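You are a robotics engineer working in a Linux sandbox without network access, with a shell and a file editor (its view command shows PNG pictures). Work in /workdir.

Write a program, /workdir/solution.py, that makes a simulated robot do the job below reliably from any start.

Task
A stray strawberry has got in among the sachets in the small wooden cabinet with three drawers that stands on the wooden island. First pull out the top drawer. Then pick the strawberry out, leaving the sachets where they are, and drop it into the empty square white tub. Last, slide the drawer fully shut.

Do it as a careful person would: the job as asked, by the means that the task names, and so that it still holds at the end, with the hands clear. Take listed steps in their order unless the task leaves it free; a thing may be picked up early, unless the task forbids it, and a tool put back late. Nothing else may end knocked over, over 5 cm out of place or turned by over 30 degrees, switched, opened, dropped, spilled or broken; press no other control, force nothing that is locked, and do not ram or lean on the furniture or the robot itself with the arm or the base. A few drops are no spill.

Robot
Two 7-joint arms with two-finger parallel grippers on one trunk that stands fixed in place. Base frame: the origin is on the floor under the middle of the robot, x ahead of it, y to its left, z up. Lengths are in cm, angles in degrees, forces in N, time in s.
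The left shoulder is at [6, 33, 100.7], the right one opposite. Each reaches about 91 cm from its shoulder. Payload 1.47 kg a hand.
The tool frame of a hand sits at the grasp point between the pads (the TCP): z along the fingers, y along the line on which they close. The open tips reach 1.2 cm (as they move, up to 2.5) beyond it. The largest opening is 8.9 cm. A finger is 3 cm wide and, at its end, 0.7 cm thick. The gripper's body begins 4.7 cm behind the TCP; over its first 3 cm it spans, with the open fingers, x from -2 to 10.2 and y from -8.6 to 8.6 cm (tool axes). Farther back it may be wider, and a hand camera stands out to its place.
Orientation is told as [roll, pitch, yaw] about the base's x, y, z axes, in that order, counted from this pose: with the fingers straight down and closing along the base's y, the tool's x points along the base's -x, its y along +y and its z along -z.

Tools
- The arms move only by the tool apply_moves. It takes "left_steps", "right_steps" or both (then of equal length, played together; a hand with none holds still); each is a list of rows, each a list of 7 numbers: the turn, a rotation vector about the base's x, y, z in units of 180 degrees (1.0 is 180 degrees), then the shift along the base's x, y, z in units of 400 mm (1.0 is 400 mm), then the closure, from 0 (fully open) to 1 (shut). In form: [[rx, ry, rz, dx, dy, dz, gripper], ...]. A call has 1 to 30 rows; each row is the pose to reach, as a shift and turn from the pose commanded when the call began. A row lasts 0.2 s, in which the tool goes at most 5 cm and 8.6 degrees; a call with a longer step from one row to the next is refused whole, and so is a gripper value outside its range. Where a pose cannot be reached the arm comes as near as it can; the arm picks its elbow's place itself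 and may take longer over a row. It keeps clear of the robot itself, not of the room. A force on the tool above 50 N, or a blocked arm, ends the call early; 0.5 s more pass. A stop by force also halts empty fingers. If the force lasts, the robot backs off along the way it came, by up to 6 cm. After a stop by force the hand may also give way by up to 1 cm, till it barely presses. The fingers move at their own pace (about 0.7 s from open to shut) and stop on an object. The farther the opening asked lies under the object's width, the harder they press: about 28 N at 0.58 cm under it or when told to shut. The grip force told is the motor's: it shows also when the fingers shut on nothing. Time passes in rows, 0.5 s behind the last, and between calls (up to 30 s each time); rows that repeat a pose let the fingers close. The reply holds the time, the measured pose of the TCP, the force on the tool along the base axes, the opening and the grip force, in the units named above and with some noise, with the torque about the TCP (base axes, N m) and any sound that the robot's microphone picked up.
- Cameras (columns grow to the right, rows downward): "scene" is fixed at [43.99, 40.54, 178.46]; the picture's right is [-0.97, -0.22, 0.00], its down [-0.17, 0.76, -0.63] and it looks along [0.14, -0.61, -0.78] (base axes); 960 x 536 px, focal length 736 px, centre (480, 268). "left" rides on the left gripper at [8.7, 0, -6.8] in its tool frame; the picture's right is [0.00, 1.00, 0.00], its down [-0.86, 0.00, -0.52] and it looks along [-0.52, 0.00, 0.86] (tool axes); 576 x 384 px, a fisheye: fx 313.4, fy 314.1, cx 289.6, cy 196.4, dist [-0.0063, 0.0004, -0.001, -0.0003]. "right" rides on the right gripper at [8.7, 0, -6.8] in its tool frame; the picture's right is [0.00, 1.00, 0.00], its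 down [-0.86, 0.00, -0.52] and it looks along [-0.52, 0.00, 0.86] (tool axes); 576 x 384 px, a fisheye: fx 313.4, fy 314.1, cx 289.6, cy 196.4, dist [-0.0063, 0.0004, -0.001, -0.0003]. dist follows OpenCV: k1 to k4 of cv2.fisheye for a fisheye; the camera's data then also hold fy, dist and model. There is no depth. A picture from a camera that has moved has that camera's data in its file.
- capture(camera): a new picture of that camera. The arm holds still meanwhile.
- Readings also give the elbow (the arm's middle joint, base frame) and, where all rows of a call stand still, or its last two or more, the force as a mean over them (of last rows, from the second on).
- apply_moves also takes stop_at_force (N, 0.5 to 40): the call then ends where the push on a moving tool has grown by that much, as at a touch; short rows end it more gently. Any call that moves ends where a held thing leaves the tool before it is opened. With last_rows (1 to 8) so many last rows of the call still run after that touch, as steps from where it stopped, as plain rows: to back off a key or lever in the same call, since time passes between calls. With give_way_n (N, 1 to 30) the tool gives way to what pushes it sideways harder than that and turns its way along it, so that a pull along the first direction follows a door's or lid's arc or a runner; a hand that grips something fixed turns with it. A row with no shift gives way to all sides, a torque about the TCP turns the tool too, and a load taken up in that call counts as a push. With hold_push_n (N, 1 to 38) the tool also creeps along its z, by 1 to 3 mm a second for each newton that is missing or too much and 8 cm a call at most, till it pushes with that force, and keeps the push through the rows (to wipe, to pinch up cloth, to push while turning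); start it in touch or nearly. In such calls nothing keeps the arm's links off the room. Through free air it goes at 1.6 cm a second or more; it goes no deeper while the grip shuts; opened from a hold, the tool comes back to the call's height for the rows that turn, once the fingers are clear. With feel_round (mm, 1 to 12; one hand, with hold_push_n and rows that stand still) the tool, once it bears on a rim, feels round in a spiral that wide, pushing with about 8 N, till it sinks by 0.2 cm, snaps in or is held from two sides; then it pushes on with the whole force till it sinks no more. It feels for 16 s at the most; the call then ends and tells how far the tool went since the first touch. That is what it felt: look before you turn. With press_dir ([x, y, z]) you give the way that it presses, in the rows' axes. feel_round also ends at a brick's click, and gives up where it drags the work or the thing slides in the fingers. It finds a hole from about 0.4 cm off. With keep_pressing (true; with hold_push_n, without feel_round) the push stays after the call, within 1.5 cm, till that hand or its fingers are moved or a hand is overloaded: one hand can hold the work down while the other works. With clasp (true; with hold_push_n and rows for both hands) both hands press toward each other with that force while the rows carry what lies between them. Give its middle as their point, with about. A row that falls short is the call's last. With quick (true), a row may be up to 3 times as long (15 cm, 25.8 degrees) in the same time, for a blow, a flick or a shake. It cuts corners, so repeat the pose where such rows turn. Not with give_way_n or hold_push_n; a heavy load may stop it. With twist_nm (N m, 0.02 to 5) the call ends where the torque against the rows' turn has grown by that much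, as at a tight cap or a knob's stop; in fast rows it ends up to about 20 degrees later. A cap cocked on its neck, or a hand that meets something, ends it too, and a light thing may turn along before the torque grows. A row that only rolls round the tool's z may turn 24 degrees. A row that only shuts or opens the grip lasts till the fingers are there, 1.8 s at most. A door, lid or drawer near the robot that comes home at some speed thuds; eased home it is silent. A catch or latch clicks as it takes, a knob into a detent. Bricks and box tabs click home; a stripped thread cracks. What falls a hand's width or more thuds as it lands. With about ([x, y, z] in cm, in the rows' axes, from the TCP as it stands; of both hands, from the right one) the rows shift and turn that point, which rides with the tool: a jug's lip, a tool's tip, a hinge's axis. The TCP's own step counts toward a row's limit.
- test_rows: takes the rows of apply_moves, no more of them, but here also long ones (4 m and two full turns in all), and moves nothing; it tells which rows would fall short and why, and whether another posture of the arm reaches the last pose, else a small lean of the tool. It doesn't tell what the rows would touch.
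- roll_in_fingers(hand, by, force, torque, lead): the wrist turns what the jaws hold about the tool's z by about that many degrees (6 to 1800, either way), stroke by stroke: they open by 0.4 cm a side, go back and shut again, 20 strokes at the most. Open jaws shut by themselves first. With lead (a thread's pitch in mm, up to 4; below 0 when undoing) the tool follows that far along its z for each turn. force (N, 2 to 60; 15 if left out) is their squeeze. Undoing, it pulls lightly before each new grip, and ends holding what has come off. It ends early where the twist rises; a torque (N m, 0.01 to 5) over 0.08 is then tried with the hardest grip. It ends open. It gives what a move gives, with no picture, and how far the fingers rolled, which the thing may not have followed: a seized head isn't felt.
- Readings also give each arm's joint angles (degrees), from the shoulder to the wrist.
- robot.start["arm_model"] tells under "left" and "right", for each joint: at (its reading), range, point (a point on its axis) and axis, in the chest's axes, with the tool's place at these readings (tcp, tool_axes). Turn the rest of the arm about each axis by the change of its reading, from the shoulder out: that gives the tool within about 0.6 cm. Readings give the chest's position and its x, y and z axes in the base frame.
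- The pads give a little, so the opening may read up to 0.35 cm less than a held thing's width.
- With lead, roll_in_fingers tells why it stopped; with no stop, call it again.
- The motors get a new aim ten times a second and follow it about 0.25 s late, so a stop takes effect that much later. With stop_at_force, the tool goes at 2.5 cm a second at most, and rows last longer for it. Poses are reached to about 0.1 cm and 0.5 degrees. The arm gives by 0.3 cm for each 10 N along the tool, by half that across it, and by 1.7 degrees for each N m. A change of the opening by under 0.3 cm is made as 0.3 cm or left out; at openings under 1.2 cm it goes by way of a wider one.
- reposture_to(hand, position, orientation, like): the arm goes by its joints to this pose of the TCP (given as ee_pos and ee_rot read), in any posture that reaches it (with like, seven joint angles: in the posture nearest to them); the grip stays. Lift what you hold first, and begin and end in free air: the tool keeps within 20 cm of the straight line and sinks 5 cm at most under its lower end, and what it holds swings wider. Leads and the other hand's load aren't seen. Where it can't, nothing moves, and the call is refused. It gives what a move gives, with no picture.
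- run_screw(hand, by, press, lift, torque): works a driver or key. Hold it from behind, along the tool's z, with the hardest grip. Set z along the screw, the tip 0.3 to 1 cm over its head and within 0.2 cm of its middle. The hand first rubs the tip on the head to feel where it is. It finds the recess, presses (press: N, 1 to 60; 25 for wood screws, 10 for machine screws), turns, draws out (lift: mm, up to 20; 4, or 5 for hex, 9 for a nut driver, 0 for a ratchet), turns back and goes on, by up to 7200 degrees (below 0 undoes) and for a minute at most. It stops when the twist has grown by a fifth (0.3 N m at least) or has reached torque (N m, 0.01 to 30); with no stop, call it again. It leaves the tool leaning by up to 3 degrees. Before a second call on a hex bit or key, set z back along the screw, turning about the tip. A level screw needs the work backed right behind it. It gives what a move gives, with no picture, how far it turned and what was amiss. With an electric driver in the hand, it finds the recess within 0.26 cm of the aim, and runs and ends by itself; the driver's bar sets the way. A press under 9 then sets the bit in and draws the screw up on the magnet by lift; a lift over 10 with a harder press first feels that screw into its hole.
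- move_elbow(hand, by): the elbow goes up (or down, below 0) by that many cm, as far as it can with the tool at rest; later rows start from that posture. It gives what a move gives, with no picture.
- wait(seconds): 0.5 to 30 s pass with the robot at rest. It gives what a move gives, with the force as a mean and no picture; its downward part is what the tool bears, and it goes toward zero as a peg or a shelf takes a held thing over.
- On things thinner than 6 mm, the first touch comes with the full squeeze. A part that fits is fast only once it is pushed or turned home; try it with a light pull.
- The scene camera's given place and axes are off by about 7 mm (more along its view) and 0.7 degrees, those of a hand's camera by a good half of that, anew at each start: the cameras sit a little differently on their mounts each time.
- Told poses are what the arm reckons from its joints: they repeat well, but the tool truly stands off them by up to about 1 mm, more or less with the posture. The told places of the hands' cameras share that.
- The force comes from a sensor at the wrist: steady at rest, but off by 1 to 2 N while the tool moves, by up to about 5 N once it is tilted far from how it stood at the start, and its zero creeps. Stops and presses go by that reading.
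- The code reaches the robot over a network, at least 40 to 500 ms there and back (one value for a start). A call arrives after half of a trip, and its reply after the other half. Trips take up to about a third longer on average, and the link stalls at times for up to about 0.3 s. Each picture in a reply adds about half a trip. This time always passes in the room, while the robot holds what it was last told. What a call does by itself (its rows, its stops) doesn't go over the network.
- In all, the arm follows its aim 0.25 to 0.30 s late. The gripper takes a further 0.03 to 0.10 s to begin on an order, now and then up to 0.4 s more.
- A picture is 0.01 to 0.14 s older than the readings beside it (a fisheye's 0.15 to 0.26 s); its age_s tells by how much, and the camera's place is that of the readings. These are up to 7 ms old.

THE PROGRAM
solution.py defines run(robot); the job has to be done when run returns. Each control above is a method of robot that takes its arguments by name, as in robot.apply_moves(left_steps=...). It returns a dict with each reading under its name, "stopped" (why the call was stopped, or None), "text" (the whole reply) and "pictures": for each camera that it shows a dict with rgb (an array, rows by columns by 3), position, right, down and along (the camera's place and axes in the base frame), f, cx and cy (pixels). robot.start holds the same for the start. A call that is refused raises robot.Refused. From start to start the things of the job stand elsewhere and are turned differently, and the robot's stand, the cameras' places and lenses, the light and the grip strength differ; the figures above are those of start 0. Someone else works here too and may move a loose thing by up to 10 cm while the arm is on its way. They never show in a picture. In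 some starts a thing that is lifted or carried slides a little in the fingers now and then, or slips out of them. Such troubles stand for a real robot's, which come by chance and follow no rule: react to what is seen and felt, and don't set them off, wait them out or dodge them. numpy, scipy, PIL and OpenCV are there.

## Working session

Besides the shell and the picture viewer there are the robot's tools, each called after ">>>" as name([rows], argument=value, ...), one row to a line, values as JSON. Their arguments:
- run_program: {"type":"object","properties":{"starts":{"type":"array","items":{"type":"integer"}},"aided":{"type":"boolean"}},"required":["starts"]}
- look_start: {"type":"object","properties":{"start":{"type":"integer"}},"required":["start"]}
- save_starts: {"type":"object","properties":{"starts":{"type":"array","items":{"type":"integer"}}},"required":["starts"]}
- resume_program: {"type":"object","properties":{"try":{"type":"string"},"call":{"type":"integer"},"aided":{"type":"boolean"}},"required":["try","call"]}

Start 0 reads:
time_s: 0.0
left_ee_pos: [29.78, 11.72, 128.38]
left_ee_rot: [0.0, 0.0, 0.0]
left_force: [0.0, 0.0, 0.0]
left_wrist_torque: [0.0, 0.0, 0.0]
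left_grip_width: 8.88
left_grasp_force: 0.0
left_joint angles: [41.4, -15.0, 0.2, 77.5, 0.1, 117.5, -138.3]
left_elbow: [4.09, 34.6, 130.41]
right_ee_pos: [35.72, -16.08, 125.2]
right_ee_rot: [0.0, 0.0, 0.0]
right_force: [0.0, 0.0, 0.0]
right_wrist_torque: [0.0, 0.0, 0.0]
right_grip_width: 8.88
right_grasp_force: 0.0
right_joint angles: [69.2, -18.0, -27.8, 83.9, -8.9, 111.9, -140.8]
right_elbow: [6.61, -38.19, 129.99]
chest position: [-0.0, 0.02, 100.72]
chest axes: [[1.0, 0.0, 0.0], [0.0, 1.0, 0.0], [0.0, 0.0, 1.0]]
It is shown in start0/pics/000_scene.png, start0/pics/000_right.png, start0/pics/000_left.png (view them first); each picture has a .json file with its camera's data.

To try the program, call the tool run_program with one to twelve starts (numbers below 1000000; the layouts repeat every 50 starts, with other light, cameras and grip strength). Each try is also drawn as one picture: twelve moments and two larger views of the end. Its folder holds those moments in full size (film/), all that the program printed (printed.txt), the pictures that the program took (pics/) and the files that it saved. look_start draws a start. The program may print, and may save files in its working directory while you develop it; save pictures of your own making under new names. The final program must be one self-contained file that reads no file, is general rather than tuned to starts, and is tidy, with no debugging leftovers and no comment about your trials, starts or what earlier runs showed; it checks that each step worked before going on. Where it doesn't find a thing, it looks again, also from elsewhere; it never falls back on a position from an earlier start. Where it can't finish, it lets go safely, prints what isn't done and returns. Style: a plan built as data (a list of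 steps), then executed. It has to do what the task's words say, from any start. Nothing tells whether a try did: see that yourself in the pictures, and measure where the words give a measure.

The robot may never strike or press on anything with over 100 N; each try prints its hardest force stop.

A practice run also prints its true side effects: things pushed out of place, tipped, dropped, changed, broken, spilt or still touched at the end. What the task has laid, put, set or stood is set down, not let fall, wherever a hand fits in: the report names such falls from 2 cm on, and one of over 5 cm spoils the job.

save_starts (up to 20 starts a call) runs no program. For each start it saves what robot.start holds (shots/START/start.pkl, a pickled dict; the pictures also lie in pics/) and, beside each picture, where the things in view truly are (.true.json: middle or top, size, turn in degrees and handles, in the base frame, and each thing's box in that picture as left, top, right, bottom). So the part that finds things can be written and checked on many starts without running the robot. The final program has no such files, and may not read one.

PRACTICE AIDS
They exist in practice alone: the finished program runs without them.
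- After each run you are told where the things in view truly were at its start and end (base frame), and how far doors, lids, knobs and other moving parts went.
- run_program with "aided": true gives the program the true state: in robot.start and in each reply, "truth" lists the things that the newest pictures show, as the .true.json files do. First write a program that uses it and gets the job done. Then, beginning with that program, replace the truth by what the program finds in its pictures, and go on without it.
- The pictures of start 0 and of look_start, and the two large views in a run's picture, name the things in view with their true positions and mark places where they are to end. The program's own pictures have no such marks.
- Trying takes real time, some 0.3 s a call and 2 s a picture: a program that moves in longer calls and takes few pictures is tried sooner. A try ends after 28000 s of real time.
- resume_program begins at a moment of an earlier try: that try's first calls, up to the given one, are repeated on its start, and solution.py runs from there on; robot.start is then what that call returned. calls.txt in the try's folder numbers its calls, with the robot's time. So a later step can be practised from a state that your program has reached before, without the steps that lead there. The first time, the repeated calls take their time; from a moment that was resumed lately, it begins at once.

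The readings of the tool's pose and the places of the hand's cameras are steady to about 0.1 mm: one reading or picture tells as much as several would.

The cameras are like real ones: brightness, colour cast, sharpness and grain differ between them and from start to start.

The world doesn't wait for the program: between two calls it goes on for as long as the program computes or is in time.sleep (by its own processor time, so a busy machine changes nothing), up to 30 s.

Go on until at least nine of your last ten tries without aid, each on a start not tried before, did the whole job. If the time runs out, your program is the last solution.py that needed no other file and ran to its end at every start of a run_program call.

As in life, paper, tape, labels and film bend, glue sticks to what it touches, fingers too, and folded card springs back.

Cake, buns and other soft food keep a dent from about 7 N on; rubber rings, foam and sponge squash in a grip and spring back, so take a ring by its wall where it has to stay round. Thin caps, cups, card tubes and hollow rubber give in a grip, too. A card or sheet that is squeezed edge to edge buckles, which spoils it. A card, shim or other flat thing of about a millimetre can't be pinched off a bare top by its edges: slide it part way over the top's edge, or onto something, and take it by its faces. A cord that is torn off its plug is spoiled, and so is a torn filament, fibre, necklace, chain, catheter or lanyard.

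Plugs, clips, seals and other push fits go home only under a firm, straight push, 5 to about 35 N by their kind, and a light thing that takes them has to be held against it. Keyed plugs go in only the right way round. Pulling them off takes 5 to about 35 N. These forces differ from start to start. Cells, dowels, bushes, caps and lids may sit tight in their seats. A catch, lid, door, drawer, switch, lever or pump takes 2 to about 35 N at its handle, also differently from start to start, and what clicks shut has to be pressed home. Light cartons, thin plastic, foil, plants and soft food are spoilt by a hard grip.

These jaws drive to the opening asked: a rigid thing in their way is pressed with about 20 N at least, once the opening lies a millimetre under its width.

```bash
cd /workdir; ls -laR . | head -50; cat start0/pics/*.json; nproc; free -g
```

```text
.:
total 16
drwxr-xr-x  4 agent agent 4096 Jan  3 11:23 .
drwxr-xr-x 22 root  root  4096 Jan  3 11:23 ..
drwxr-xr-x  2 agent agent 4096 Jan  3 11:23 pics
drwxr-xr-x  3 agent agent 4096 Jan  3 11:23 start0

./pics:
total 8
drwxr-xr-x 2 agent agent 4096 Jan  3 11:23 .
drwxr-xr-x 4 agent agent 4096 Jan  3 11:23 ..

./start0:
total 12
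drwxr-xr-x 3 agent agent 4096 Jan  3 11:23 .
drwxr-xr-x 4 agent agent 4096 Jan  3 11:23 ..
drwxr-xr-x 2 agent agent 4096 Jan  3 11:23 pics

./start0/pics:
total 1344
drwxr-xr-x 2 agent agent   4096 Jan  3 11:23 .
drwxr-xr-x 3 agent agent   4096 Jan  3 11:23 ..
-rw-r--r-- 1 agent agent    268 Jan  1  1970 000_left.json
-rw-r--r-- 1 agent agent 360362 Jan  1  1970 000_left.png
-rw-r--r-- 1 agent agent    269 Jan  1  1970 000_right.json
-rw-r--r-- 1 agent agent 339543 Jan  1  1970 000_right.png
-rw-r--r-- 1 agent agent    196 Jan  1  1970 000_scene.json
-rw-r--r-- 1 agent agent 652721 Jan  1  1970 000_scene.png
{"position": [21.16, 11.64, 135.17], "right": [0.0002, 1.0, 0.0005], "down": [0.8561, -0.0005, 0.517], "along": [0.517, 0.0004, -0.8561], "f": 313.4, "cx": 289.6, "cy": 196.4, "fy": 314.1, "dist": [-0.0063, 0.0004, -0.001, -0.0003], "model": "fisheye", "age_s": 0.226}{"position": [27.02, -15.92, 131.9], "right": [0.0009, 1.0, 0.0005], "down": [0.8563, -0.001, 0.5165], "along": [0.5165, -0.0001, -0.8563], "f": 313.4, "cx": 289.6, "cy": 196.4, "fy": 314.1, "dist": [-0.0063, 0.0004, -0.001, -0.0003], "model": "fisheye", "age_s": 0.24}{"position": [43.99, 40.54, 178.46], "right": [-0.9745, -0.2243, 0.0], "down": [-0.1747, 0.759, -0.6272], "along": [0.1407, -0.6112, -0.7789], "f": 736.3, "cx": 480.0, "cy": 268.0, "age_s": 0.091}2
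               total        used        free      shared  buff/cache   available
Mem:               3           0           3           0           0           3
Swap:              0           0           0
```

View /workdir/start0/pics/000_scene.png

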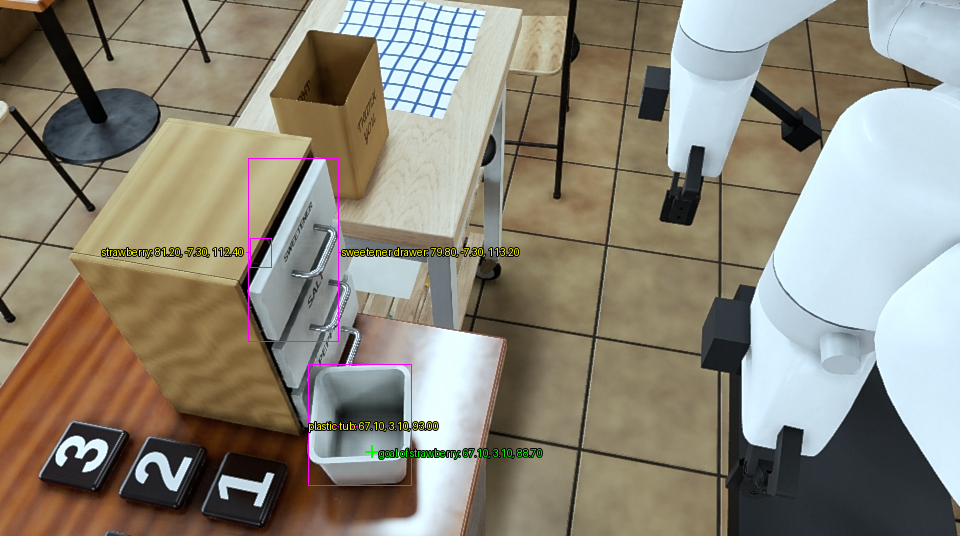

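View /workdir/start0/pics/000_right.png

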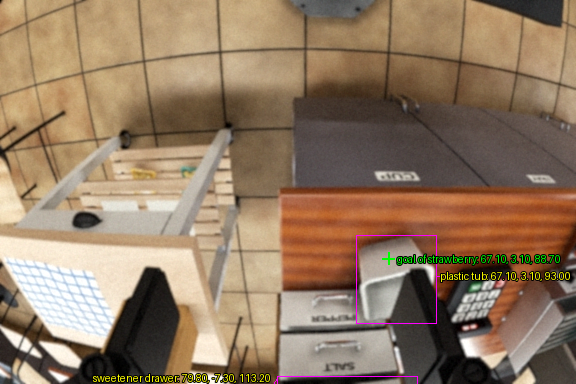

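View /workdir/start0/pics/000_left.png

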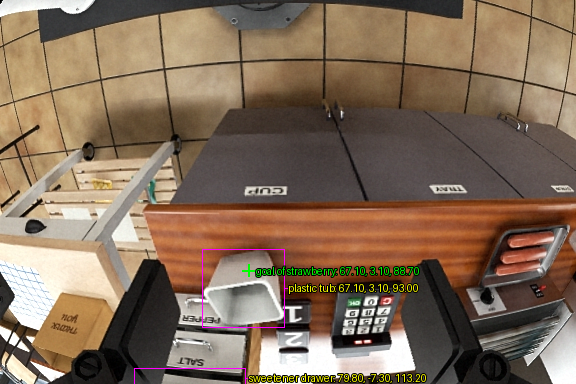

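>>> save_starts(starts=[0,1,2,3,4,5,6,7,8,9,10,11,12,13,14,15,16,17,18,19])

```text
shots/0: start.pkl, pics/000_scene.true.json, pics/000_right.true.json, pics/000_left.true.json
shots/1: start.pkl, pics/000_scene.true.json, pics/000_right.true.json, pics/000_left.true.json
shots/2: start.pkl, pics/000_scene.true.json, pics/000_right.true.json, pics/000_left.true.json
shots/3: start.pkl, pics/000_scene.true.json, pics/000_right.true.json, pics/000_left.true.json
shots/4: start.pkl, pics/000_scene.true.json, pics/000_right.true.json, pics/000_left.true.json
shots/5: start.pkl, pics/000_scene.true.json, pics/000_right.true.json, pics/000_left.true.json
shots/6: start.pkl, pics/000_scene.true.json, pics/000_right.true.json, pics/000_left.true.json
shots/7: start.pkl, pics/000_scene.true.json, pics/000_right.true.json, pics/000_left.true.json
shots/8: start.pkl, pics/000_scene.true.json, pics/000_right.true.json, pics/000_left.true.json
shots/9: start.pkl, pics/000_scene.true.json, pics/000_right.true.json, pics/000_left.true.json
shots/10: start.pkl, pics/000_scene.true.json, pics/000_right.true.json, pics/000_left.true.json
shots/11: start.pkl, pics/000_scene.true.json, pics/000_right.true.json, pics/000_left.true.json
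shots/12: start.pkl, pics/000_scene.true.json, pics/000_right.true.json, pics/000_left.true.json
shots/13: start.pkl, pics/000_scene.true.json, pics/000_right.true.json, pics/000_left.true.json
shots/14: start.pkl, pics/000_scene.true.json, pics/000_right.true.json, pics/000_left.true.json
shots/15: start.pkl, pics/000_scene.true.json, pics/000_right.true.json, pics/000_left.true.json
shots/16: start.pkl, pics/000_scene.true.json, pics/000_right.true.json, pics/000_left.true.json
shots/17: start.pkl, pics/000_scene.true.json, pics/000_right.true.json, pics/000_left.true.json
shots/18: start.pkl, pics/000_scene.true.json, pics/000_right.true.json, pics/000_left.true.json
shots/19: start.pkl, pics/000_scene.true.json, pics/000_right.true.json, pics/000_left.true.json
```

```bash
cd /workdir; ls -R shots/0; cat shots/0/pics/*.true.json; python3 -c "
import pickle
d=pickle.load(open('shots/0/start.pkl','rb'))
for k,v in d.items():
    if k=='pictures':
        for c,p in v.items(): print(c,{a:(b if a!='rgb' else b.shape) for a,b in p.items()})
    else: print(k,repr(v))
"
```

```text
shots/0:
pics
start.pkl

shots/0/pics:
000_left.json
000_left.png
000_left.true.json
000_right.json
000_right.png
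000_right.true.json
000_scene.json
000_scene.png
000_scene.true.json
{"time_s": 0.0, "things": [{"name": "sweetener drawer", "centre": [79.8, -7.3, 113.2], "handles": [[72.3, -7.4, 114.1]], "moves": "slides", "axis": [-1.0, -0.01, 0.0], "now": 0.0, "shut_open": [0.0, 12.0], "box": [134, 368, 245, 429]}, {"name": "strawberry", "centre": [81.2, -7.3, 112.4], "size": [3.3, 2.8, 2.7], "yaw": -89.0, "tilt": 0, "foot_top_z": [111.1, 113.8]}, {"name": "plastic tub", "centre": [67.1, 3.1, 93.0], "size": [11.0, 12.0, 10.0], "yaw": 15.0, "tilt": 0, "foot_top_z": [88.0, 98.0], "box": [202, 249, 284, 327]}]}{"time_s": 0.0, "things": [{"name": "sweetener drawer", "centre": [79.8, -7.3, 113.2], "handles": [[72.3, -7.4, 114.1]], "moves": "slides", "axis": [-1.0, -0.01, 0.0], "now": 0.0, "shut_open": [0.0, 12.0], "box": [277, 376, 417, 429]}, {"name": "strawberry", "centre": [81.2, -7.3, 112.4], "size": [3.3, 2.8, 2.7], "yaw": -89.0, "tilt": 0, "foot_top_z": [111.1, 113.8]}, {"name": "plastic tub", "centre": [67.1, 3.1, 93.0], "size": [11.0, 12.0, 10.0], "yaw": 15.0, "tilt": 0, "foot_top_z": [88.0, 98.0], "box": [356, 235, 436, 323]}]}{"time_s": 0.0, "things": [{"name": "sweetener drawer", "centre": [79.8, -7.3, 113.2], "handles": [[72.3, -7.4, 114.1]], "moves": "slides", "axis": [-1.0, -0.01, 0.0], "now": 0.0, "shut_open": [0.0, 12.0], "box": [248, 158, 338, 341]}, {"name": "strawberry", "centre": [81.2, -7.3, 112.4], "size": [3.3, 2.8, 2.7], "yaw": -89.0, "tilt": 0, "foot_top_z": [111.1, 113.8], "box": [250, 238, 271, 267]}, {"name": "plastic tub", "centre": [67.1, 3.1, 93.0], "size": [11.0, 12.0, 10.0], "yaw": 15.0, "tilt": 0, "foot_top_z": [88.0, 98.0], "box": [308, 364, 411, 485]}]}stopped None
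text 'time_s: 0.0\nleft_ee_pos: [29.78, 11.72, 128.38]\nleft_ee_rot: [0.0, 0.0, 0.0]\nleft_force: [0.0, 0.0, 0.0]\nleft_wrist_torque: [0.0, 0.0, 0.0]\nleft_grip_width: 8.88\nleft_grasp_force: 0.0\nleft_joint angles: [41.4, -15.0, 0.2, 77.5, 0.1, 117.5, -138.3]\nleft_elbow: [4.09, 34.6, 130.41]\nright_ee_pos: [35.72, -16.08, 125.2]\nright_ee_rot: [0.0, 0.0, 0.0]\nright_force: [0.0, 0.0, 0.0]\nright_wrist_torque: [0.0, 0.0, 0.0]\nright_grip_width: 8.88\nright_grasp_force: 0.0\nright_joint angles: [69.2, -18.0, -27.8, 83.9, -8.9, 111.9, -140.8]\nright_elbow: [6.61, -38.19, 129.99]\nchest position: [-0.0, 0.02, 100.72]\nchest axes: [[1.0, 0.0, 0.0], [0.0, 1.0, 0.0], [0.0, 0.0, 1.0]]'
time_s 0.0
left_ee_pos [29.78, 11.72, 128.38]
left_ee_rot [0.0, 0.0, 0.0]
left_force [0.0, 0.0, 0.0]
left_wrist_torque [0.0, 0.0, 0.0]
left_grip_width 8.88
left_grasp_force 0.0
left_joint angles [41.4, -15.0, 0.2, 77.5, 0.1, 117.5, -138.3]
left_elbow [4.09, 34.6, 130.41]
right_ee_pos [35.72, -16.08, 125.2]
right_ee_rot [0.0, 0.0, 0.0]
right_force [0.0, 0.0, 0.0]
right_wrist_torque [0.0, 0.0, 0.0]
right_grip_width 8.88
right_grasp_force 0.0
right_joint angles [69.2, -18.0, -27.8, 83.9, -8.9, 111.9, -140.8]
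right_elbow [6.61, -38.19, 129.99]
chest position [-0.0, 0.02, 100.72]
chest axes [[1.0, 0.0, 0.0], [0.0, 1.0, 0.0], [0.0, 0.0, 1.0]]
scene {'position': array([ 43.99,  40.54, 178.46]), 'right': array([-0.9745, -0.2243,  0.    ]), 'down': array([-0.1747,  0.759 , -0.6272]), 'along': array([ 0.1407, -0.6112, -0.7789]), 'f': 736.3, 'cx': 480.0, 'cy': 268.0, 'age_s': 0.091, 'rgb': (536, 960, 3)}
right {'position': array([ 27.02, -15.92, 131.9 ]), 'right': array([9.e-04, 1.e+00, 5.e-04]), 'down': array([ 0.8563, -0.001 ,  0.5165]), 'along': array([ 5.165e-01, -1.000e-04, -8.563e-01]), 'f': 313.4, 'cx': 289.6, 'cy': 196.4, 'fy': 314.1, 'dist': array([-0.0063,  0.0004, -0.001 , -0.0003]), 'model': 'fisheye', 'age_s': 0.24, 'rgb': (384, 576, 3)}
left {'position': array([ 21.16,  11.64, 135.17]), 'right': array([2.e-04, 1.e+00, 5.e-04]), 'down': array([ 8.561e-01, -5.000e-04,  5.170e-01]), 'along': array([ 5.170e-01,  4.000e-04, -8.561e-01]), 'f': 313.4, 'cx': 289.6, 'cy': 196.4, 'fy': 314.1, 'dist': array([-0.0063,  0.0004, -0.001 , -0.0003]), 'model': 'fisheye', 'age_s': 0.226, 'rgb': (384, 576, 3)}
arm_model {'left': {'at': [41.44, -14.97, 0.24, 77.46, 0.08, 117.48, -138.25], 'range': [[-175.0, 175.0], [-116.0, 118.0], [-175.0, 175.0], [-3.0, 181.0], [-175.0, 175.0], [-95.0, 178.0], [-175.0, 175.0]], 'point': [[6.0, 33.0, 0.0], [6.0, 33.0, 0.0], [0.33, 38.01, 28.31], [4.11, 34.63, 29.66], [24.12, 16.8, 52.35], [24.12, 16.8, 52.35], [29.79, 11.74, 42.66]], 'axis': [[0.0, 0.0, -1.0], [0.6618, 0.7497, 0.0], [0.1936, -0.1709, -0.9661], [0.6648, 0.747, 0.0011], [-0.6622, 0.5901, -0.4618], [0.6653, 0.7466, -0.0001], [-0.0003, 0.0004, 1.0]], 'slides': [False, False, False, False, False, False, False], 'tcp': [29.8, 11.73, 27.68], 'tool_axes': [[-1.0, -0.0007, -0.0003], [-0.0007, 1.0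, -0.0004], [0.0003, -0.0004, -1.0]]}, 'right': {'at': [69.21, -17.98, -27.83, 83.89, -8.95, 111.9, -140.82], 'range': [[-175.0, 175.0], [-116.0, 118.0], [-175.0, 175.0], [-3.0, 181.0], [-175.0, 175.0], [-95.0, 178.0], [-175.0, 175.0]], 'point': [[6.0, -33.0, 0.0], [6.0, -33.0, 0.0], [2.79, -41.46, 27.87], [6.65, -38.2, 29.3], [29.83, -20.85, 49.17], [29.83, -20.85, 49.17], [35.72, -16.05, 39.47]], 'axis': [[0.0, 0.0, 1.0], [-0.9349, 0.355, 0.0], [-0.1096, -0.2886, 0.9512], [-0.6691, 0.729, 0.1441], [0.7192, 0.5864, 0.3726], [-0.6319, 0.7751, -0.0002], [-0.0001, -0.0004, -1.0]], 'slides': [False, False, False, False, False, False, False], 'tcp': [35.72, -16.06, 24.49], 'tool_axes': [[-1.0, -0.0001, 0.0001], [-0.0001, 1.0, -0.0004], [-0.0001, -0.0004, -1.0]]}}
```

>>> save_starts(starts=[20,21,22,23,24,25,26,27,28,29])

```text
shots/20: start.pkl, pics/000_scene.true.json, pics/000_right.true.json, pics/000_left.true.json
shots/21: start.pkl, pics/000_scene.true.json, pics/000_right.true.json, pics/000_left.true.json
shots/22: start.pkl, pics/000_scene.true.json, pics/000_right.true.json, pics/000_left.true.json
shots/23: start.pkl, pics/000_scene.true.json, pics/000_right.true.json, pics/000_left.true.json
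shots/24: start.pkl, pics/000_scene.true.json, pics/000_right.true.json, pics/000_left.true.json
shots/25: start.pkl, pics/000_scene.true.json, pics/000_right.true.json, pics/000_left.true.json
shots/26: start.pkl, pics/000_scene.true.json, pics/000_right.true.json, pics/000_left.true.json
shots/27: start.pkl, pics/000_scene.true.json, pics/000_right.true.json, pics/000_left.true.json
shots/28: start.pkl, pics/000_scene.true.json, pics/000_right.true.json, pics/000_left.true.json
shots/29: start.pkl, pics/000_scene.true.json, pics/000_right.true.json, pics/000_left.true.json
```

```bash
cd /workdir; python3 -c "
import pickle,json,numpy as np
for s in range(20):
    d=pickle.load(open(f'shots/{s}/start.pkl','rb'))
    th={}
    for c in ['scene','left','right']:
        for t in json.load(open(f'shots/{s}/pics/000_{c}.true.json'))['things']:
            th.setdefault(t['name'],t)
    print(s, d['left_ee_pos'],d['left_ee_rot'],d['right_ee_pos'],d['right_ee_rot'],d['chest position'], d['scene']['position'],d['scene']['f'])
    for n,t in th.items():
        print('    ',n,{k:v for k,v in t.items() if k not in('name','box','moves','tilt')})
"
```

```text
Traceback (most recent call last):
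  File "<string>", line 9, in <module>
    print(s, d['left_ee_pos'],d['left_ee_rot'],d['right_ee_pos'],d['right_ee_rot'],d['chest position'], d['scene']['position'],d['scene']['f'])
                                                                                                        ~^^^^^^^^^
KeyError: 'scene'
```

```bash
cd /workdir; python3 -c "
import pickle,json,numpy as np
for s in range(30):
    d=pickle.load(open(f'shots/{s}/start.pkl','rb'))
    th={}
    for c in ['scene','left','right']:
        for t in json.load(open(f'shots/{s}/pics/000_{c}.true.json'))['things']:
            th.setdefault(t['name'],t)
    p=d['pictures']['scene']
    print(s, d['left_ee_pos'],d['left_ee_rot'],d['right_ee_pos'],d['right_ee_rot'],d['chest position'], p['position'],p['f'],p['rgb'].shape)
    for n,t in th.items():
        print('    ',n,' '.join(f'{k}={v}' for k,v in t.items() if k not in('name','box','moves','tilt','now')))
"
```

```text
0 [29.78, 11.72, 128.38] [0.0, 0.0, 0.0] [35.72, -16.08, 125.2] [0.0, 0.0, 0.0] [-0.0, 0.02, 100.72] [ 43.99  40.54 178.46] 736.3 (536, 960, 3)
     sweetener drawer centre=[79.8, -7.3, 113.2] handles=[[72.3, -7.4, 114.1]] axis=[-1.0, -0.01, 0.0] shut_open=[0.0, 12.0]
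     strawberry centre=[81.2, -7.3, 112.4] size=[3.3, 2.8, 2.7] yaw=-89.0 foot_top_z=[111.1, 113.8]
     plastic tub centre=[67.1, 3.1, 93.0] size=[11.0, 12.0, 10.0] yaw=15.0 foot_top_z=[88.0, 98.0]
1 [29.18, 13.3, 131.52] [0.0, -0.1, 0.0] [35.61, -16.21, 125.13] [-0.2, -0.1, 0.2] [-0.01, 0.01, 100.7] [ 35.23  10.06 190.93] 736.3 (536, 960, 3)
     sweetener drawer centre=[81.8, -2.7, 113.2] handles=[[74.4, -3.5, 114.1]] axis=[-0.99, -0.1, 0.0] shut_open=[0.0, 12.0]
     strawberry centre=[83.2, -2.6, 112.4] size=[3.3, 2.8, 2.7] yaw=-84.0 foot_top_z=[111.1, 113.8]
     plastic tub centre=[61.0, -1.4, 93.0] size=[11.0, 12.0, 10.0] yaw=-94.0 foot_top_z=[88.0, 98.0]
2 [30.35, 10.23, 125.22] [0.0, 0.0, 0.0] [28.18, -15.16, 129.08] [0.0, 0.0, 0.0] [0.0, -0.02, 100.72] [ 35.71  -5.73 189.87] 688.3 (536, 960, 3)
     sweetener drawer centre=[78.1, -8.7, 113.2] handles=[[70.6, -8.7, 114.1]] axis=[-1.0, 0.0, 0.0] shut_open=[0.0, 12.0]
     strawberry centre=[79.5, -8.7, 112.4] size=[3.3, 2.8, 2.7] yaw=-90.0 foot_top_z=[111.1, 113.8]
     plastic tub centre=[65.9, 0.2, 93.0] size=[11.0, 12.0, 10.0] yaw=97.0 foot_top_z=[88.0, 98.0]
3 [36.5, 14.07, 125.21] [0.0, 0.0, -0.1] [30.91, -8.46, 125.16] [-0.1, 0.0, -0.1] [0.01, -0.02, 100.71] [ 4.3190e+01 -8.0000e-02  1.9022e+02] 722.1 (536, 960, 3)
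     sweetener drawer centre=[81.8, 0.6, 113.2] handles=[[74.3, 0.2, 114.1]] axis=[-1.0, -0.05, 0.0] shut_open=[0.0, 12.0]
     strawberry centre=[83.2, 0.6, 112.4] size=[3.3, 2.8, 2.7] yaw=-87.0 foot_top_z=[111.1, 113.8]
     plastic tub centre=[56.7, 12.9, 93.0] size=[11.0, 12.0, 10.0] yaw=-7.0 foot_top_z=[88.0, 98.0]
4 [31.34, 6.68, 125.18] [0.0, 0.0, 0.0] [26.49, -17.99, 129.83] [0.1, -0.1, 0.0] [0.01, 0.01, 100.7] [ 30.16  23.88 226.51] 736.3 (536, 960, 3)
     sweetener drawer centre=[82.6, -19.4, 113.2] handles=[[75.1, -18.7, 114.1]] axis=[-1.0, 0.1, 0.0] shut_open=[0.0, 12.0]
     strawberry centre=[83.9, -19.6, 112.4] size=[3.3, 2.8, 2.7] yaw=-96.0 foot_top_z=[111.1, 113.8]
     plastic tub centre=[58.2, 9.8, 93.0] size=[11.0, 12.0, 10.0] yaw=-175.0 foot_top_z=[88.0, 98.0]
5 [27.65, 16.17, 125.2] [0.0, 0.0, 0.0] [31.23, -7.14, 125.18] [-0.1, -0.1, 0.1] [-0.01, -0.01, 100.71] [ 41.61  31.88 199.51] 526.2 (536, 960, 3)
     sweetener drawer centre=[88.4, 5.1, 113.2] handles=[[80.9, 4.3, 114.1]] axis=[-0.99, -0.11, 0.0] shut_open=[0.0, 12.0]
     strawberry centre=[89.8, 5.3, 112.4] size=[3.3, 2.8, 2.7] yaw=-84.0 foot_top_z=[111.1, 113.8]
     plastic tub centre=[59.6, 42.0, 93.0] size=[11.0, 12.0, 10.0] yaw=-127.0 foot_top_z=[88.0, 98.0]
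6 [28.83, 13.95, 128.88] [0.0, 0.0, 0.0] [29.59, -12.28, 131.28] [0.0, 0.0, 0.0] [0.02, 0.01, 100.7] [ 42.3   33.45 197.6 ] 603.8 (536, 960, 3)
     sweetener drawer centre=[93.7, -7.0, 113.2] handles=[[86.2, -7.1, 114.1]] axis=[-1.0, -0.02, 0.0] shut_open=[0.0, 12.0]
     strawberry centre=[95.1, -7.0, 112.4] size=[3.3, 2.8, 2.7] yaw=-89.0 foot_top_z=[111.1, 113.8]
     plastic tub centre=[68.8, 26.0, 93.0] size=[11.0, 12.0, 10.0] yaw=-74.0 foot_top_z=[88.0, 98.0]
7 [30.82, 8.94, 125.13] [0.1, 0.1, 0.1] [32.58, -21.77, 125.2] [0.0, 0.0, 0.0] [0.01, 0.01, 100.73] [ 35.1    1.84 187.22] 724.4 (536, 960, 3)
     sweetener drawer centre=[76.1, -17.1, 113.2] handles=[[68.7, -16.4, 114.1]] axis=[-1.0, 0.09, 0.0] shut_open=[0.0, 12.0]
     strawberry centre=[77.5, -17.3, 112.4] size=[3.3, 2.8, 2.7] yaw=-95.0 foot_top_z=[111.1, 113.8]
     plastic tub centre=[55.1, 1.5, 93.0] size=[11.0, 12.0, 10.0] yaw=128.0 foot_top_z=[88.0, 98.0]
8 [35.8, 15.82, 125.2] [0.0, 0.0, -0.1] [30.87, -8.44, 125.25] [-0.1, -0.1, -0.2] [-0.0, -0.01, 100.69] [ 39.6    9.6  190.18] 528.3 (536, 960, 3)
     sweetener drawer centre=[84.0, 2.2, 113.2] handles=[[76.5, 1.4, 114.1]] axis=[-0.99, -0.11, 0.0] shut_open=[0.0, 12.0]
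     strawberry centre=[85.4, 2.3, 112.4] size=[3.3, 2.8, 2.7] yaw=-84.0 foot_top_z=[111.1, 113.8]
     plastic tub centre=[54.9, 11.8, 93.0] size=[11.0, 12.0, 10.0] yaw=-99.0 foot_top_z=[88.0, 98.0]
9 [28.93, 13.8, 128.18] [0.0, 0.0, 0.1] [35.55, -16.41, 125.2] [0.1, 0.0, 0.0] [0.02, -0.01, 100.69] [ 37.53   9.24 188.8 ] 736.3 (536, 960, 3)
     sweetener drawer centre=[74.7, 2.9, 113.2] handles=[[67.2, 2.5, 114.1]] axis=[-1.0, -0.05, 0.0] shut_open=[0.0, 12.0]
     strawberry centre=[76.1, 3.0, 112.4] size=[3.3, 2.8, 2.7] yaw=-87.0 foot_top_z=[111.1, 113.8]
     plastic tub centre=[60.5, 7.7, 93.0] size=[11.0, 12.0, 10.0] yaw=-89.0 foot_top_z=[88.0, 98.0]
10 [31.58, 5.61, 125.27] [-0.1, -0.1, 0.0] [32.0, -22.54, 125.2] [0.1, 0.0, 0.0] [0.01, 0.01, 100.7] [ 37.26  -6.66 187.97] 616.7 (536, 960, 3)
     sweetener drawer centre=[77.7, -9.9, 113.2] handles=[[70.3, -9.3, 114.1]] axis=[-1.0, 0.07, 0.0] shut_open=[0.0, 12.0]
     strawberry centre=[79.1, -9.9, 112.4] size=[3.3, 2.8, 2.7] yaw=-94.0 foot_top_z=[111.1, 113.8]
     plastic tub centre=[55.3, -13.5, 93.0] size=[11.0, 12.0, 10.0] yaw=73.0 foot_top_z=[88.0, 98.0]
11 [31.82, -3.96, 125.17] [0.0, 0.0, 0.0] [15.24, -60.87, 132.14] [0.0, 0.0, 0.0] [-0.02, 0.03, 100.71] [ 16.52 -57.15 201.03] 736.3 (536, 960, 3)
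     sweetener drawer centre=[65.9, -66.3, 113.2] handles=[[60.1, -61.5, 114.1]] axis=[-0.77, 0.64, 0.0] shut_open=[0.0, 12.0]
     strawberry centre=[67.0, -67.2, 112.4] size=[3.3, 2.8, 2.7] yaw=-130.0 foot_top_z=[111.1, 113.8]
     plastic tub centre=[43.5, -48.0, 93.0] size=[11.0, 12.0, 10.0] yaw=123.0 foot_top_z=[88.0, 98.0]
12 [30.67, 9.17, 125.18] [0.0, 0.0, 0.1] [30.26, -10.49, 125.22] [-0.1, -0.1, 0.1] [0.0, 0.0, 100.69] [ 37.34  -3.08 193.46] 736.3 (536, 960, 3)
     sweetener drawer centre=[82.3, -10.8, 113.2] handles=[[74.8, -11.3, 114.1]] axis=[-1.0, -0.06, 0.0] shut_open=[0.0, 12.0]
     strawberry centre=[83.7, -10.8, 112.4] size=[3.3, 2.8, 2.7] yaw=-86.0 foot_top_z=[111.1, 113.8]
     plastic tub centre=[61.5, 27.5, 93.0] size=[11.0, 12.0, 10.0] yaw=115.0 foot_top_z=[88.0, 98.0]
13 [30.4, 10.17, 125.25] [0.0, 0.0, 0.0] [35.31, -16.95, 125.2] [0.0, 0.0, 0.0] [-0.01, 0.01, 100.69] [ 33.85  -4.37 186.99] 631.0 (536, 960, 3)
     sweetener drawer centre=[73.6, -1.4, 113.2] handles=[[66.1, -1.8, 114.1]] axis=[-1.0, -0.04, 0.0] shut_open=[0.0, 12.0]
     strawberry centre=[75.0, -1.4, 112.4] size=[3.3, 2.8, 2.7] yaw=-88.0 foot_top_z=[111.1, 113.8]
     plastic tub centre=[56.8, -7.3, 93.0] size=[11.0, 12.0, 10.0] yaw=42.0 foot_top_z=[88.0, 98.0]
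     sweetener sachet centre=[74.6, -5.9, 111.3] size=[5.0, 3.0, 0.4] yaw=-83.0 foot_top_z=[111.1, 111.5]
14 [31.4, 6.47, 125.16] [0.0, 0.1, 0.0] [25.53, -19.36, 132.44] [0.0, 0.1, -0.1] [-0.01, -0.0, 100.72] [ 46.03   1.36 195.8 ] 736.3 (536, 960, 3)
     sweetener drawer centre=[84.2, -21.4, 113.2] handles=[[76.7, -20.5, 114.1]] axis=[-0.99, 0.12, 0.0] shut_open=[0.0, 12.0]
     strawberry centre=[85.6, -21.6, 112.4] size=[3.3, 2.8, 2.7] yaw=-97.0 foot_top_z=[111.1, 113.8]
     plastic tub centre=[54.5, -4.8, 93.0] size=[11.0, 12.0, 10.0] yaw=71.0 foot_top_z=[88.0, 98.0]
15 [31.31, 6.55, 125.18] [0.0, 0.1, -0.1] [33.15, -20.8, 125.21] [0.0, 0.0, 0.0] [-0.0, -0.01, 100.7] [ 35.42 -23.22 186.36] 736.3 (536, 960, 3)
     sweetener drawer centre=[73.4, -22.0, 113.2] handles=[[65.9, -21.3, 114.1]] axis=[-1.0, 0.1, 0.0] shut_open=[0.0, 12.0]
     strawberry centre=[74.8, -22.1, 112.4] size=[3.3, 2.8, 2.7] yaw=-96.0 foot_top_z=[111.1, 113.8]
     plastic tub centre=[58.2, 1.4, 93.0] size=[11.0, 12.0, 10.0] yaw=164.0 foot_top_z=[88.0, 98.0]
     sweetener sachet centre=[73.9, -26.6, 111.3] size=[5.0, 3.0, 0.4] yaw=-91.0 foot_top_z=[111.1, 111.5]
16 [36.77, 13.52, 125.15] [0.0, 0.1, 0.0] [35.33, -16.88, 125.21] [0.0, 0.0, 0.0] [-0.02, 0.02, 100.71] [ 46.5  -22.04 185.83] 736.3 (536, 960, 3)
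     sweetener drawer centre=[82.7, -4.6, 113.2] handles=[[75.2, -4.8, 114.1]] axis=[-1.0, -0.02, 0.0] shut_open=[0.0, 12.0]
     strawberry centre=[84.1, -4.6, 112.4] size=[3.3, 2.8, 2.7] yaw=-89.0 foot_top_z=[111.1, 113.8]
     plastic tub centre=[57.1, -4.5, 93.0] size=[11.0, 12.0, 10.0] yaw=-149.0 foot_top_z=[88.0, 98.0]
17 [30.38, 10.23, 125.2] [0.1, 0.0, 0.1] [27.97, -15.68, 130.82] [0.0, -0.1, 0.0] [-0.01, 0.0, 100.7] [ 32.9  -19.42 188.47] 736.3 (536, 960, 3)
     sweetener drawer centre=[77.5, -7.7, 113.2] handles=[[70.1, -7.1, 114.1]] axis=[-1.0, 0.08, 0.0] shut_open=[0.0, 12.0]
     strawberry centre=[78.9, -7.8, 112.4] size=[3.3, 2.8, 2.7] yaw=-95.0 foot_top_z=[111.1, 113.8]
     plastic tub centre=[57.7, 5.3, 93.0] size=[11.0, 12.0, 10.0] yaw=-12.0 foot_top_z=[88.0, 98.0]
18 [30.72, 9.18, 129.19] [0.0, 0.0, 0.1] [33.62, -20.2, 125.18] [0.0, 0.0, -0.1] [0.02, -0.01, 100.69] [ 40.47 -17.01 188.87] 736.3 (536, 960, 3)
     sweetener drawer centre=[83.0, -9.4, 113.2] handles=[[75.5, -9.6, 114.1]] axis=[-1.0, -0.03, 0.0] shut_open=[0.0, 12.0]
     strawberry centre=[84.4, -9.4, 112.4] size=[3.3, 2.8, 2.7] yaw=-88.0 foot_top_z=[111.1, 113.8]
     plastic tub centre=[57.5, 10.6, 93.0] size=[11.0, 12.0, 10.0] yaw=100.0 foot_top_z=[88.0, 98.0]
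19 [30.05, 10.8, 127.99] [0.1, 0.0, -0.1] [34.85, -17.83, 125.21] [0.0, 0.0, 0.0] [0.0, -0.01, 100.71] [ 31.36 -18.82 184.72] 736.3 (536, 960, 3)
     sweetener drawer centre=[73.1, -5.9, 113.2] handles=[[65.6, -5.9, 114.1]] axis=[-1.0, 0.0, 0.0] shut_open=[0.0, 12.0]
     strawberry centre=[74.5, -5.9, 112.4] size=[3.3, 2.8, 2.7] yaw=-90.0 foot_top_z=[111.1, 113.8]
     plastic tub centre=[54.7, 3.1, 93.0] size=[11.0, 12.0, 10.0] yaw=105.0 foot_top_z=[88.0, 98.0]
     sweetener sachet centre=[74.0, -10.4, 111.3] size=[5.0, 3.0, 0.4] yaw=-85.0 foot_top_z=[111.1, 111.5]
20 [36.24, 14.84, 125.2] [0.0, 0.0, 0.0] [35.48, -16.41, 125.15] [0.0, 0.1, 0.1] [0.01, 0.0, 100.7] [ 27.47   7.65 226.17] 736.3 (536, 960, 3)
     sweetener drawer centre=[83.2, -2.8, 113.2] handles=[[75.7, -3.0, 114.1]] axis=[-1.0, -0.03, 0.0] shut_open=[0.0, 12.0]
     strawberry centre=[84.6, -2.8, 112.4] size=[3.3, 2.8, 2.7] yaw=-88.0 foot_top_z=[111.1, 113.8]
     plastic tub centre=[53.7, 26.0, 93.0] size=[11.0, 12.0, 10.0] yaw=-143.0 foot_top_z=[88.0, 98.0]
21 [31.7, -4.64, 125.22] [0.0, 0.0, 0.1] [15.29, -60.89, 125.2] [0.0, 0.0, 0.0] [0.0, -0.01, 100.71] [ 42.14 -20.42 198.66] 520.8 (536, 960, 3)
     sweetener drawer centre=[57.4, -73.6, 113.2] handles=[[52.5, -67.9, 114.1]] axis=[-0.65, 0.76, 0.0] shut_open=[0.0, 12.0]
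     strawberry centre=[58.3, -74.6, 112.4] size=[3.3, 2.8, 2.7] yaw=-140.0 foot_top_z=[111.1, 113.8]
     plastic tub centre=[58.6, -30.8, 93.0] size=[11.0, 12.0, 10.0] yaw=-55.0 foot_top_z=[88.0, 98.0]
     sweetener sachet centre=[54.5, -77.2, 111.3] size=[5.0, 3.0, 0.4] yaw=-135.0 foot_top_z=[111.1, 111.5]
22 [31.46, 6.1, 127.59] [0.1, -0.1, 0.0] [26.77, -17.57, 131.24] [-0.1, 0.1, 0.0] [0.0, -0.0, 100.69] [ 21.26  99.29 219.58] 736.3 (536, 960, 3)
     sweetener drawer centre=[81.3, -14.5, 113.2] handles=[[73.8, -14.0, 114.1]] axis=[-1.0, 0.07, 0.0] shut_open=[0.0, 12.0]
     strawberry centre=[82.7, -14.6, 112.4] size=[3.3, 2.8, 2.7] yaw=-94.0 foot_top_z=[111.1, 113.8]
     plastic tub centre=[63.8, -13.6, 93.0] size=[11.0, 12.0, 10.0] yaw=-136.0 foot_top_z=[88.0, 98.0]
23 [31.52, 5.7, 125.18] [0.0, 0.0, 0.0] [27.65, -16.27, 130.27] [0.0, 0.0, 0.0] [-0.01, -0.0, 100.7] [ 36.21  11.28 186.2 ] 736.3 (536, 960, 3)
     sweetener drawer centre=[76.9, -14.1, 113.2] handles=[[69.4, -13.9, 114.1]] axis=[-1.0, 0.02, 0.0] shut_open=[0.0, 12.0]
     strawberry centre=[78.3, -14.1, 112.4] size=[3.3, 2.8, 2.7] yaw=-91.0 foot_top_z=[111.1, 113.8]
     plastic tub centre=[56.5, -14.5, 93.0] size=[11.0, 12.0, 10.0] yaw=-132.0 foot_top_z=[88.0, 98.0]
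24 [31.04, 7.98, 125.29] [-0.1, -0.1, 0.0] [34.74, -18.21, 125.23] [0.0, -0.1, -0.1] [0.02, 0.02, 100.7] [ 37.88 -45.6  175.01] 736.3 (536, 960, 3)
     sweetener drawer centre=[77.0, -19.6, 113.2] handles=[[69.6, -18.7, 114.1]] axis=[-0.99, 0.12, 0.0] shut_open=[0.0, 12.0]
     strawberry centre=[78.4, -19.7, 112.4] size=[3.3, 2.8, 2.7] yaw=-97.0 foot_top_z=[111.1, 113.8]
     plastic tub centre=[63.0, 14.4, 93.0] size=[11.0, 12.0, 10.0] yaw=-20.0 foot_top_z=[88.0, 98.0]
25 [35.95, 15.49, 125.2] [0.0, 0.0, 0.0] [36.88, -13.18, 125.19] [0.0, 0.0, 0.0] [-0.01, -0.02, 100.68] [ 44.16  -1.48 187.55] 633.5 (536, 960, 3)
     sweetener drawer centre=[80.5, -1.5, 113.2] handles=[[73.0, -2.0, 114.1]] axis=[-1.0, -0.07, 0.0] shut_open=[0.0, 12.0]
     strawberry centre=[81.9, -1.4, 112.4] size=[3.3, 2.8, 2.7] yaw=-86.0 foot_top_z=[111.1, 113.8]
     plastic tub centre=[61.6, -3.6, 93.0] size=[11.0, 12.0, 10.0] yaw=-25.0 foot_top_z=[88.0, 98.0]
26 [36.66, 13.77, 125.23] [0.0, 0.0, 0.0] [29.04, -13.53, 128.08] [0.0, 0.0, 0.0] [-0.01, -0.0, 100.7] [ 39.69  14.5  189.44] 736.3 (536, 960, 3)
     sweetener drawer centre=[79.3, -7.6, 113.2] handles=[[71.8, -8.2, 114.1]] axis=[-1.0, -0.08, 0.0] shut_open=[0.0, 12.0]
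     strawberry centre=[80.7, -7.5, 112.4] size=[3.3, 2.8, 2.7] yaw=-85.0 foot_top_z=[111.1, 113.8]
     plastic tub centre=[63.6, -4.3, 93.0] size=[11.0, 12.0, 10.0] yaw=-117.0 foot_top_z=[88.0, 98.0]
27 [30.73, 9.06, 125.18] [0.0, 0.0, 0.0] [35.3, -16.89, 125.19] [0.0, 0.0, 0.0] [-0.0, -0.01, 100.7] [ 34.94  18.58 188.19] 613.0 (536, 960, 3)
     sweetener drawer centre=[72.3, -10.0, 113.2] handles=[[64.8, -10.0, 114.1]] axis=[-1.0, 0.0, 0.0] shut_open=[0.0, 12.0]
     strawberry centre=[73.7, -10.0, 112.4] size=[3.3, 2.8, 2.7] yaw=-90.0 foot_top_z=[111.1, 113.8]
     plastic tub centre=[56.2, 16.3, 93.0] size=[11.0, 12.0, 10.0] yaw=2.0 foot_top_z=[88.0, 98.0]
     sweetener sachet centre=[73.1, -14.5, 111.3] size=[5.0, 3.0, 0.4] yaw=-86.0 foot_top_z=[111.1, 111.5]
     salt drawer centre=[72.3, -10.0, 102.6] handles=[[64.8, -10.0, 103.5]] axis=[-1.0, 0.0, 0.0] shut_open=[0.0, 12.0]
28 [31.49, 5.73, 125.22] [0.0, -0.1, 0.0] [28.38, -14.85, 130.45] [0.0, 0.0, 0.1] [0.02, 0.01, 100.69] [ 57.64  52.44 176.68] 680.0 (536, 960, 3)
     sweetener drawer centre=[86.1, -15.7, 113.2] handles=[[78.6, -15.1, 114.1]] axis=[-1.0, 0.09, 0.0] shut_open=[0.0, 12.0]
     strawberry centre=[87.5, -15.8, 112.4] size=[3.3, 2.8, 2.7] yaw=-95.0 foot_top_z=[111.1, 113.8]
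     plastic tub centre=[53.7, 8.1, 93.0] size=[11.0, 12.0, 10.0] yaw=26.0 foot_top_z=[88.0, 98.0]
29 [35.4, 16.76, 125.16] [0.0, 0.0, 0.0] [36.07, -15.16, 125.22] [0.0, -0.1, 0.0] [0.0, 0.01, 100.72] [ 21.26 107.2  220.18] 736.3 (536, 960, 3)
     sweetener drawer centre=[77.3, -2.6, 113.2] handles=[[69.8, -2.3, 114.1]] axis=[-1.0, 0.05, 0.0] shut_open=[0.0, 12.0]
     strawberry centre=[78.7, -2.7, 112.4] size=[3.3, 2.8, 2.7] yaw=-93.0 foot_top_z=[111.1, 113.8]
     plastic tub centre=[65.7, 18.0, 93.0] size=[11.0, 12.0, 10.0] yaw=71.0 foot_top_z=[88.0, 98.0]
     sweetener sachet centre=[78.0, -7.2, 111.3] size=[5.0, 3.0, 0.4] yaw=-88.0 foot_top_z=[111.1, 111.5]
```

```bash
cd /workdir; mkdir -p work; cat > work/montage.py <<'E'
import sys
from PIL import Image, ImageDraw
def montage(paths, out, cols=2, w=None, labels=None):
    ims=[Image.open(p).convert('RGB') if isinstance(p,str) else Image.fromarray(p) for p in paths]
    if w: ims=[i.resize((w,int(i.height*w/i.width)),Image.LANCZOS) for i in ims]
    W=max(i.width for i in ims);H=max(i.height for i in ims)
    rows=(len(ims)+cols-1)//cols
    M=Image.new('RGB',(W*cols,H*rows))
    for k,i in enumerate(ims):
        M.paste(i,((k%cols)*W,(k//cols)*H))
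        d=ImageDraw.Draw(M); t=str(labels[k] if labels else k)
        d.rectangle([(k%cols)*W,(k//cols)*H,(k%cols)*W+8+6*len(t),(k//cols)*H+13],fill='black')
        d.text(((k%cols)*W+3,(k//cols)*H+1),t,fill='yellow')
    M.save(out)
E
cd work; python3 -c "
from montage import montage
for a in range(0,30,10):
    r=list(range(a,a+10))
    montage([f'../shots/{s}/pics/000_scene.png' for s in r],f'm{a}.png',cols=3,w=640,labels=r)
"
```

```text
(no output)
```

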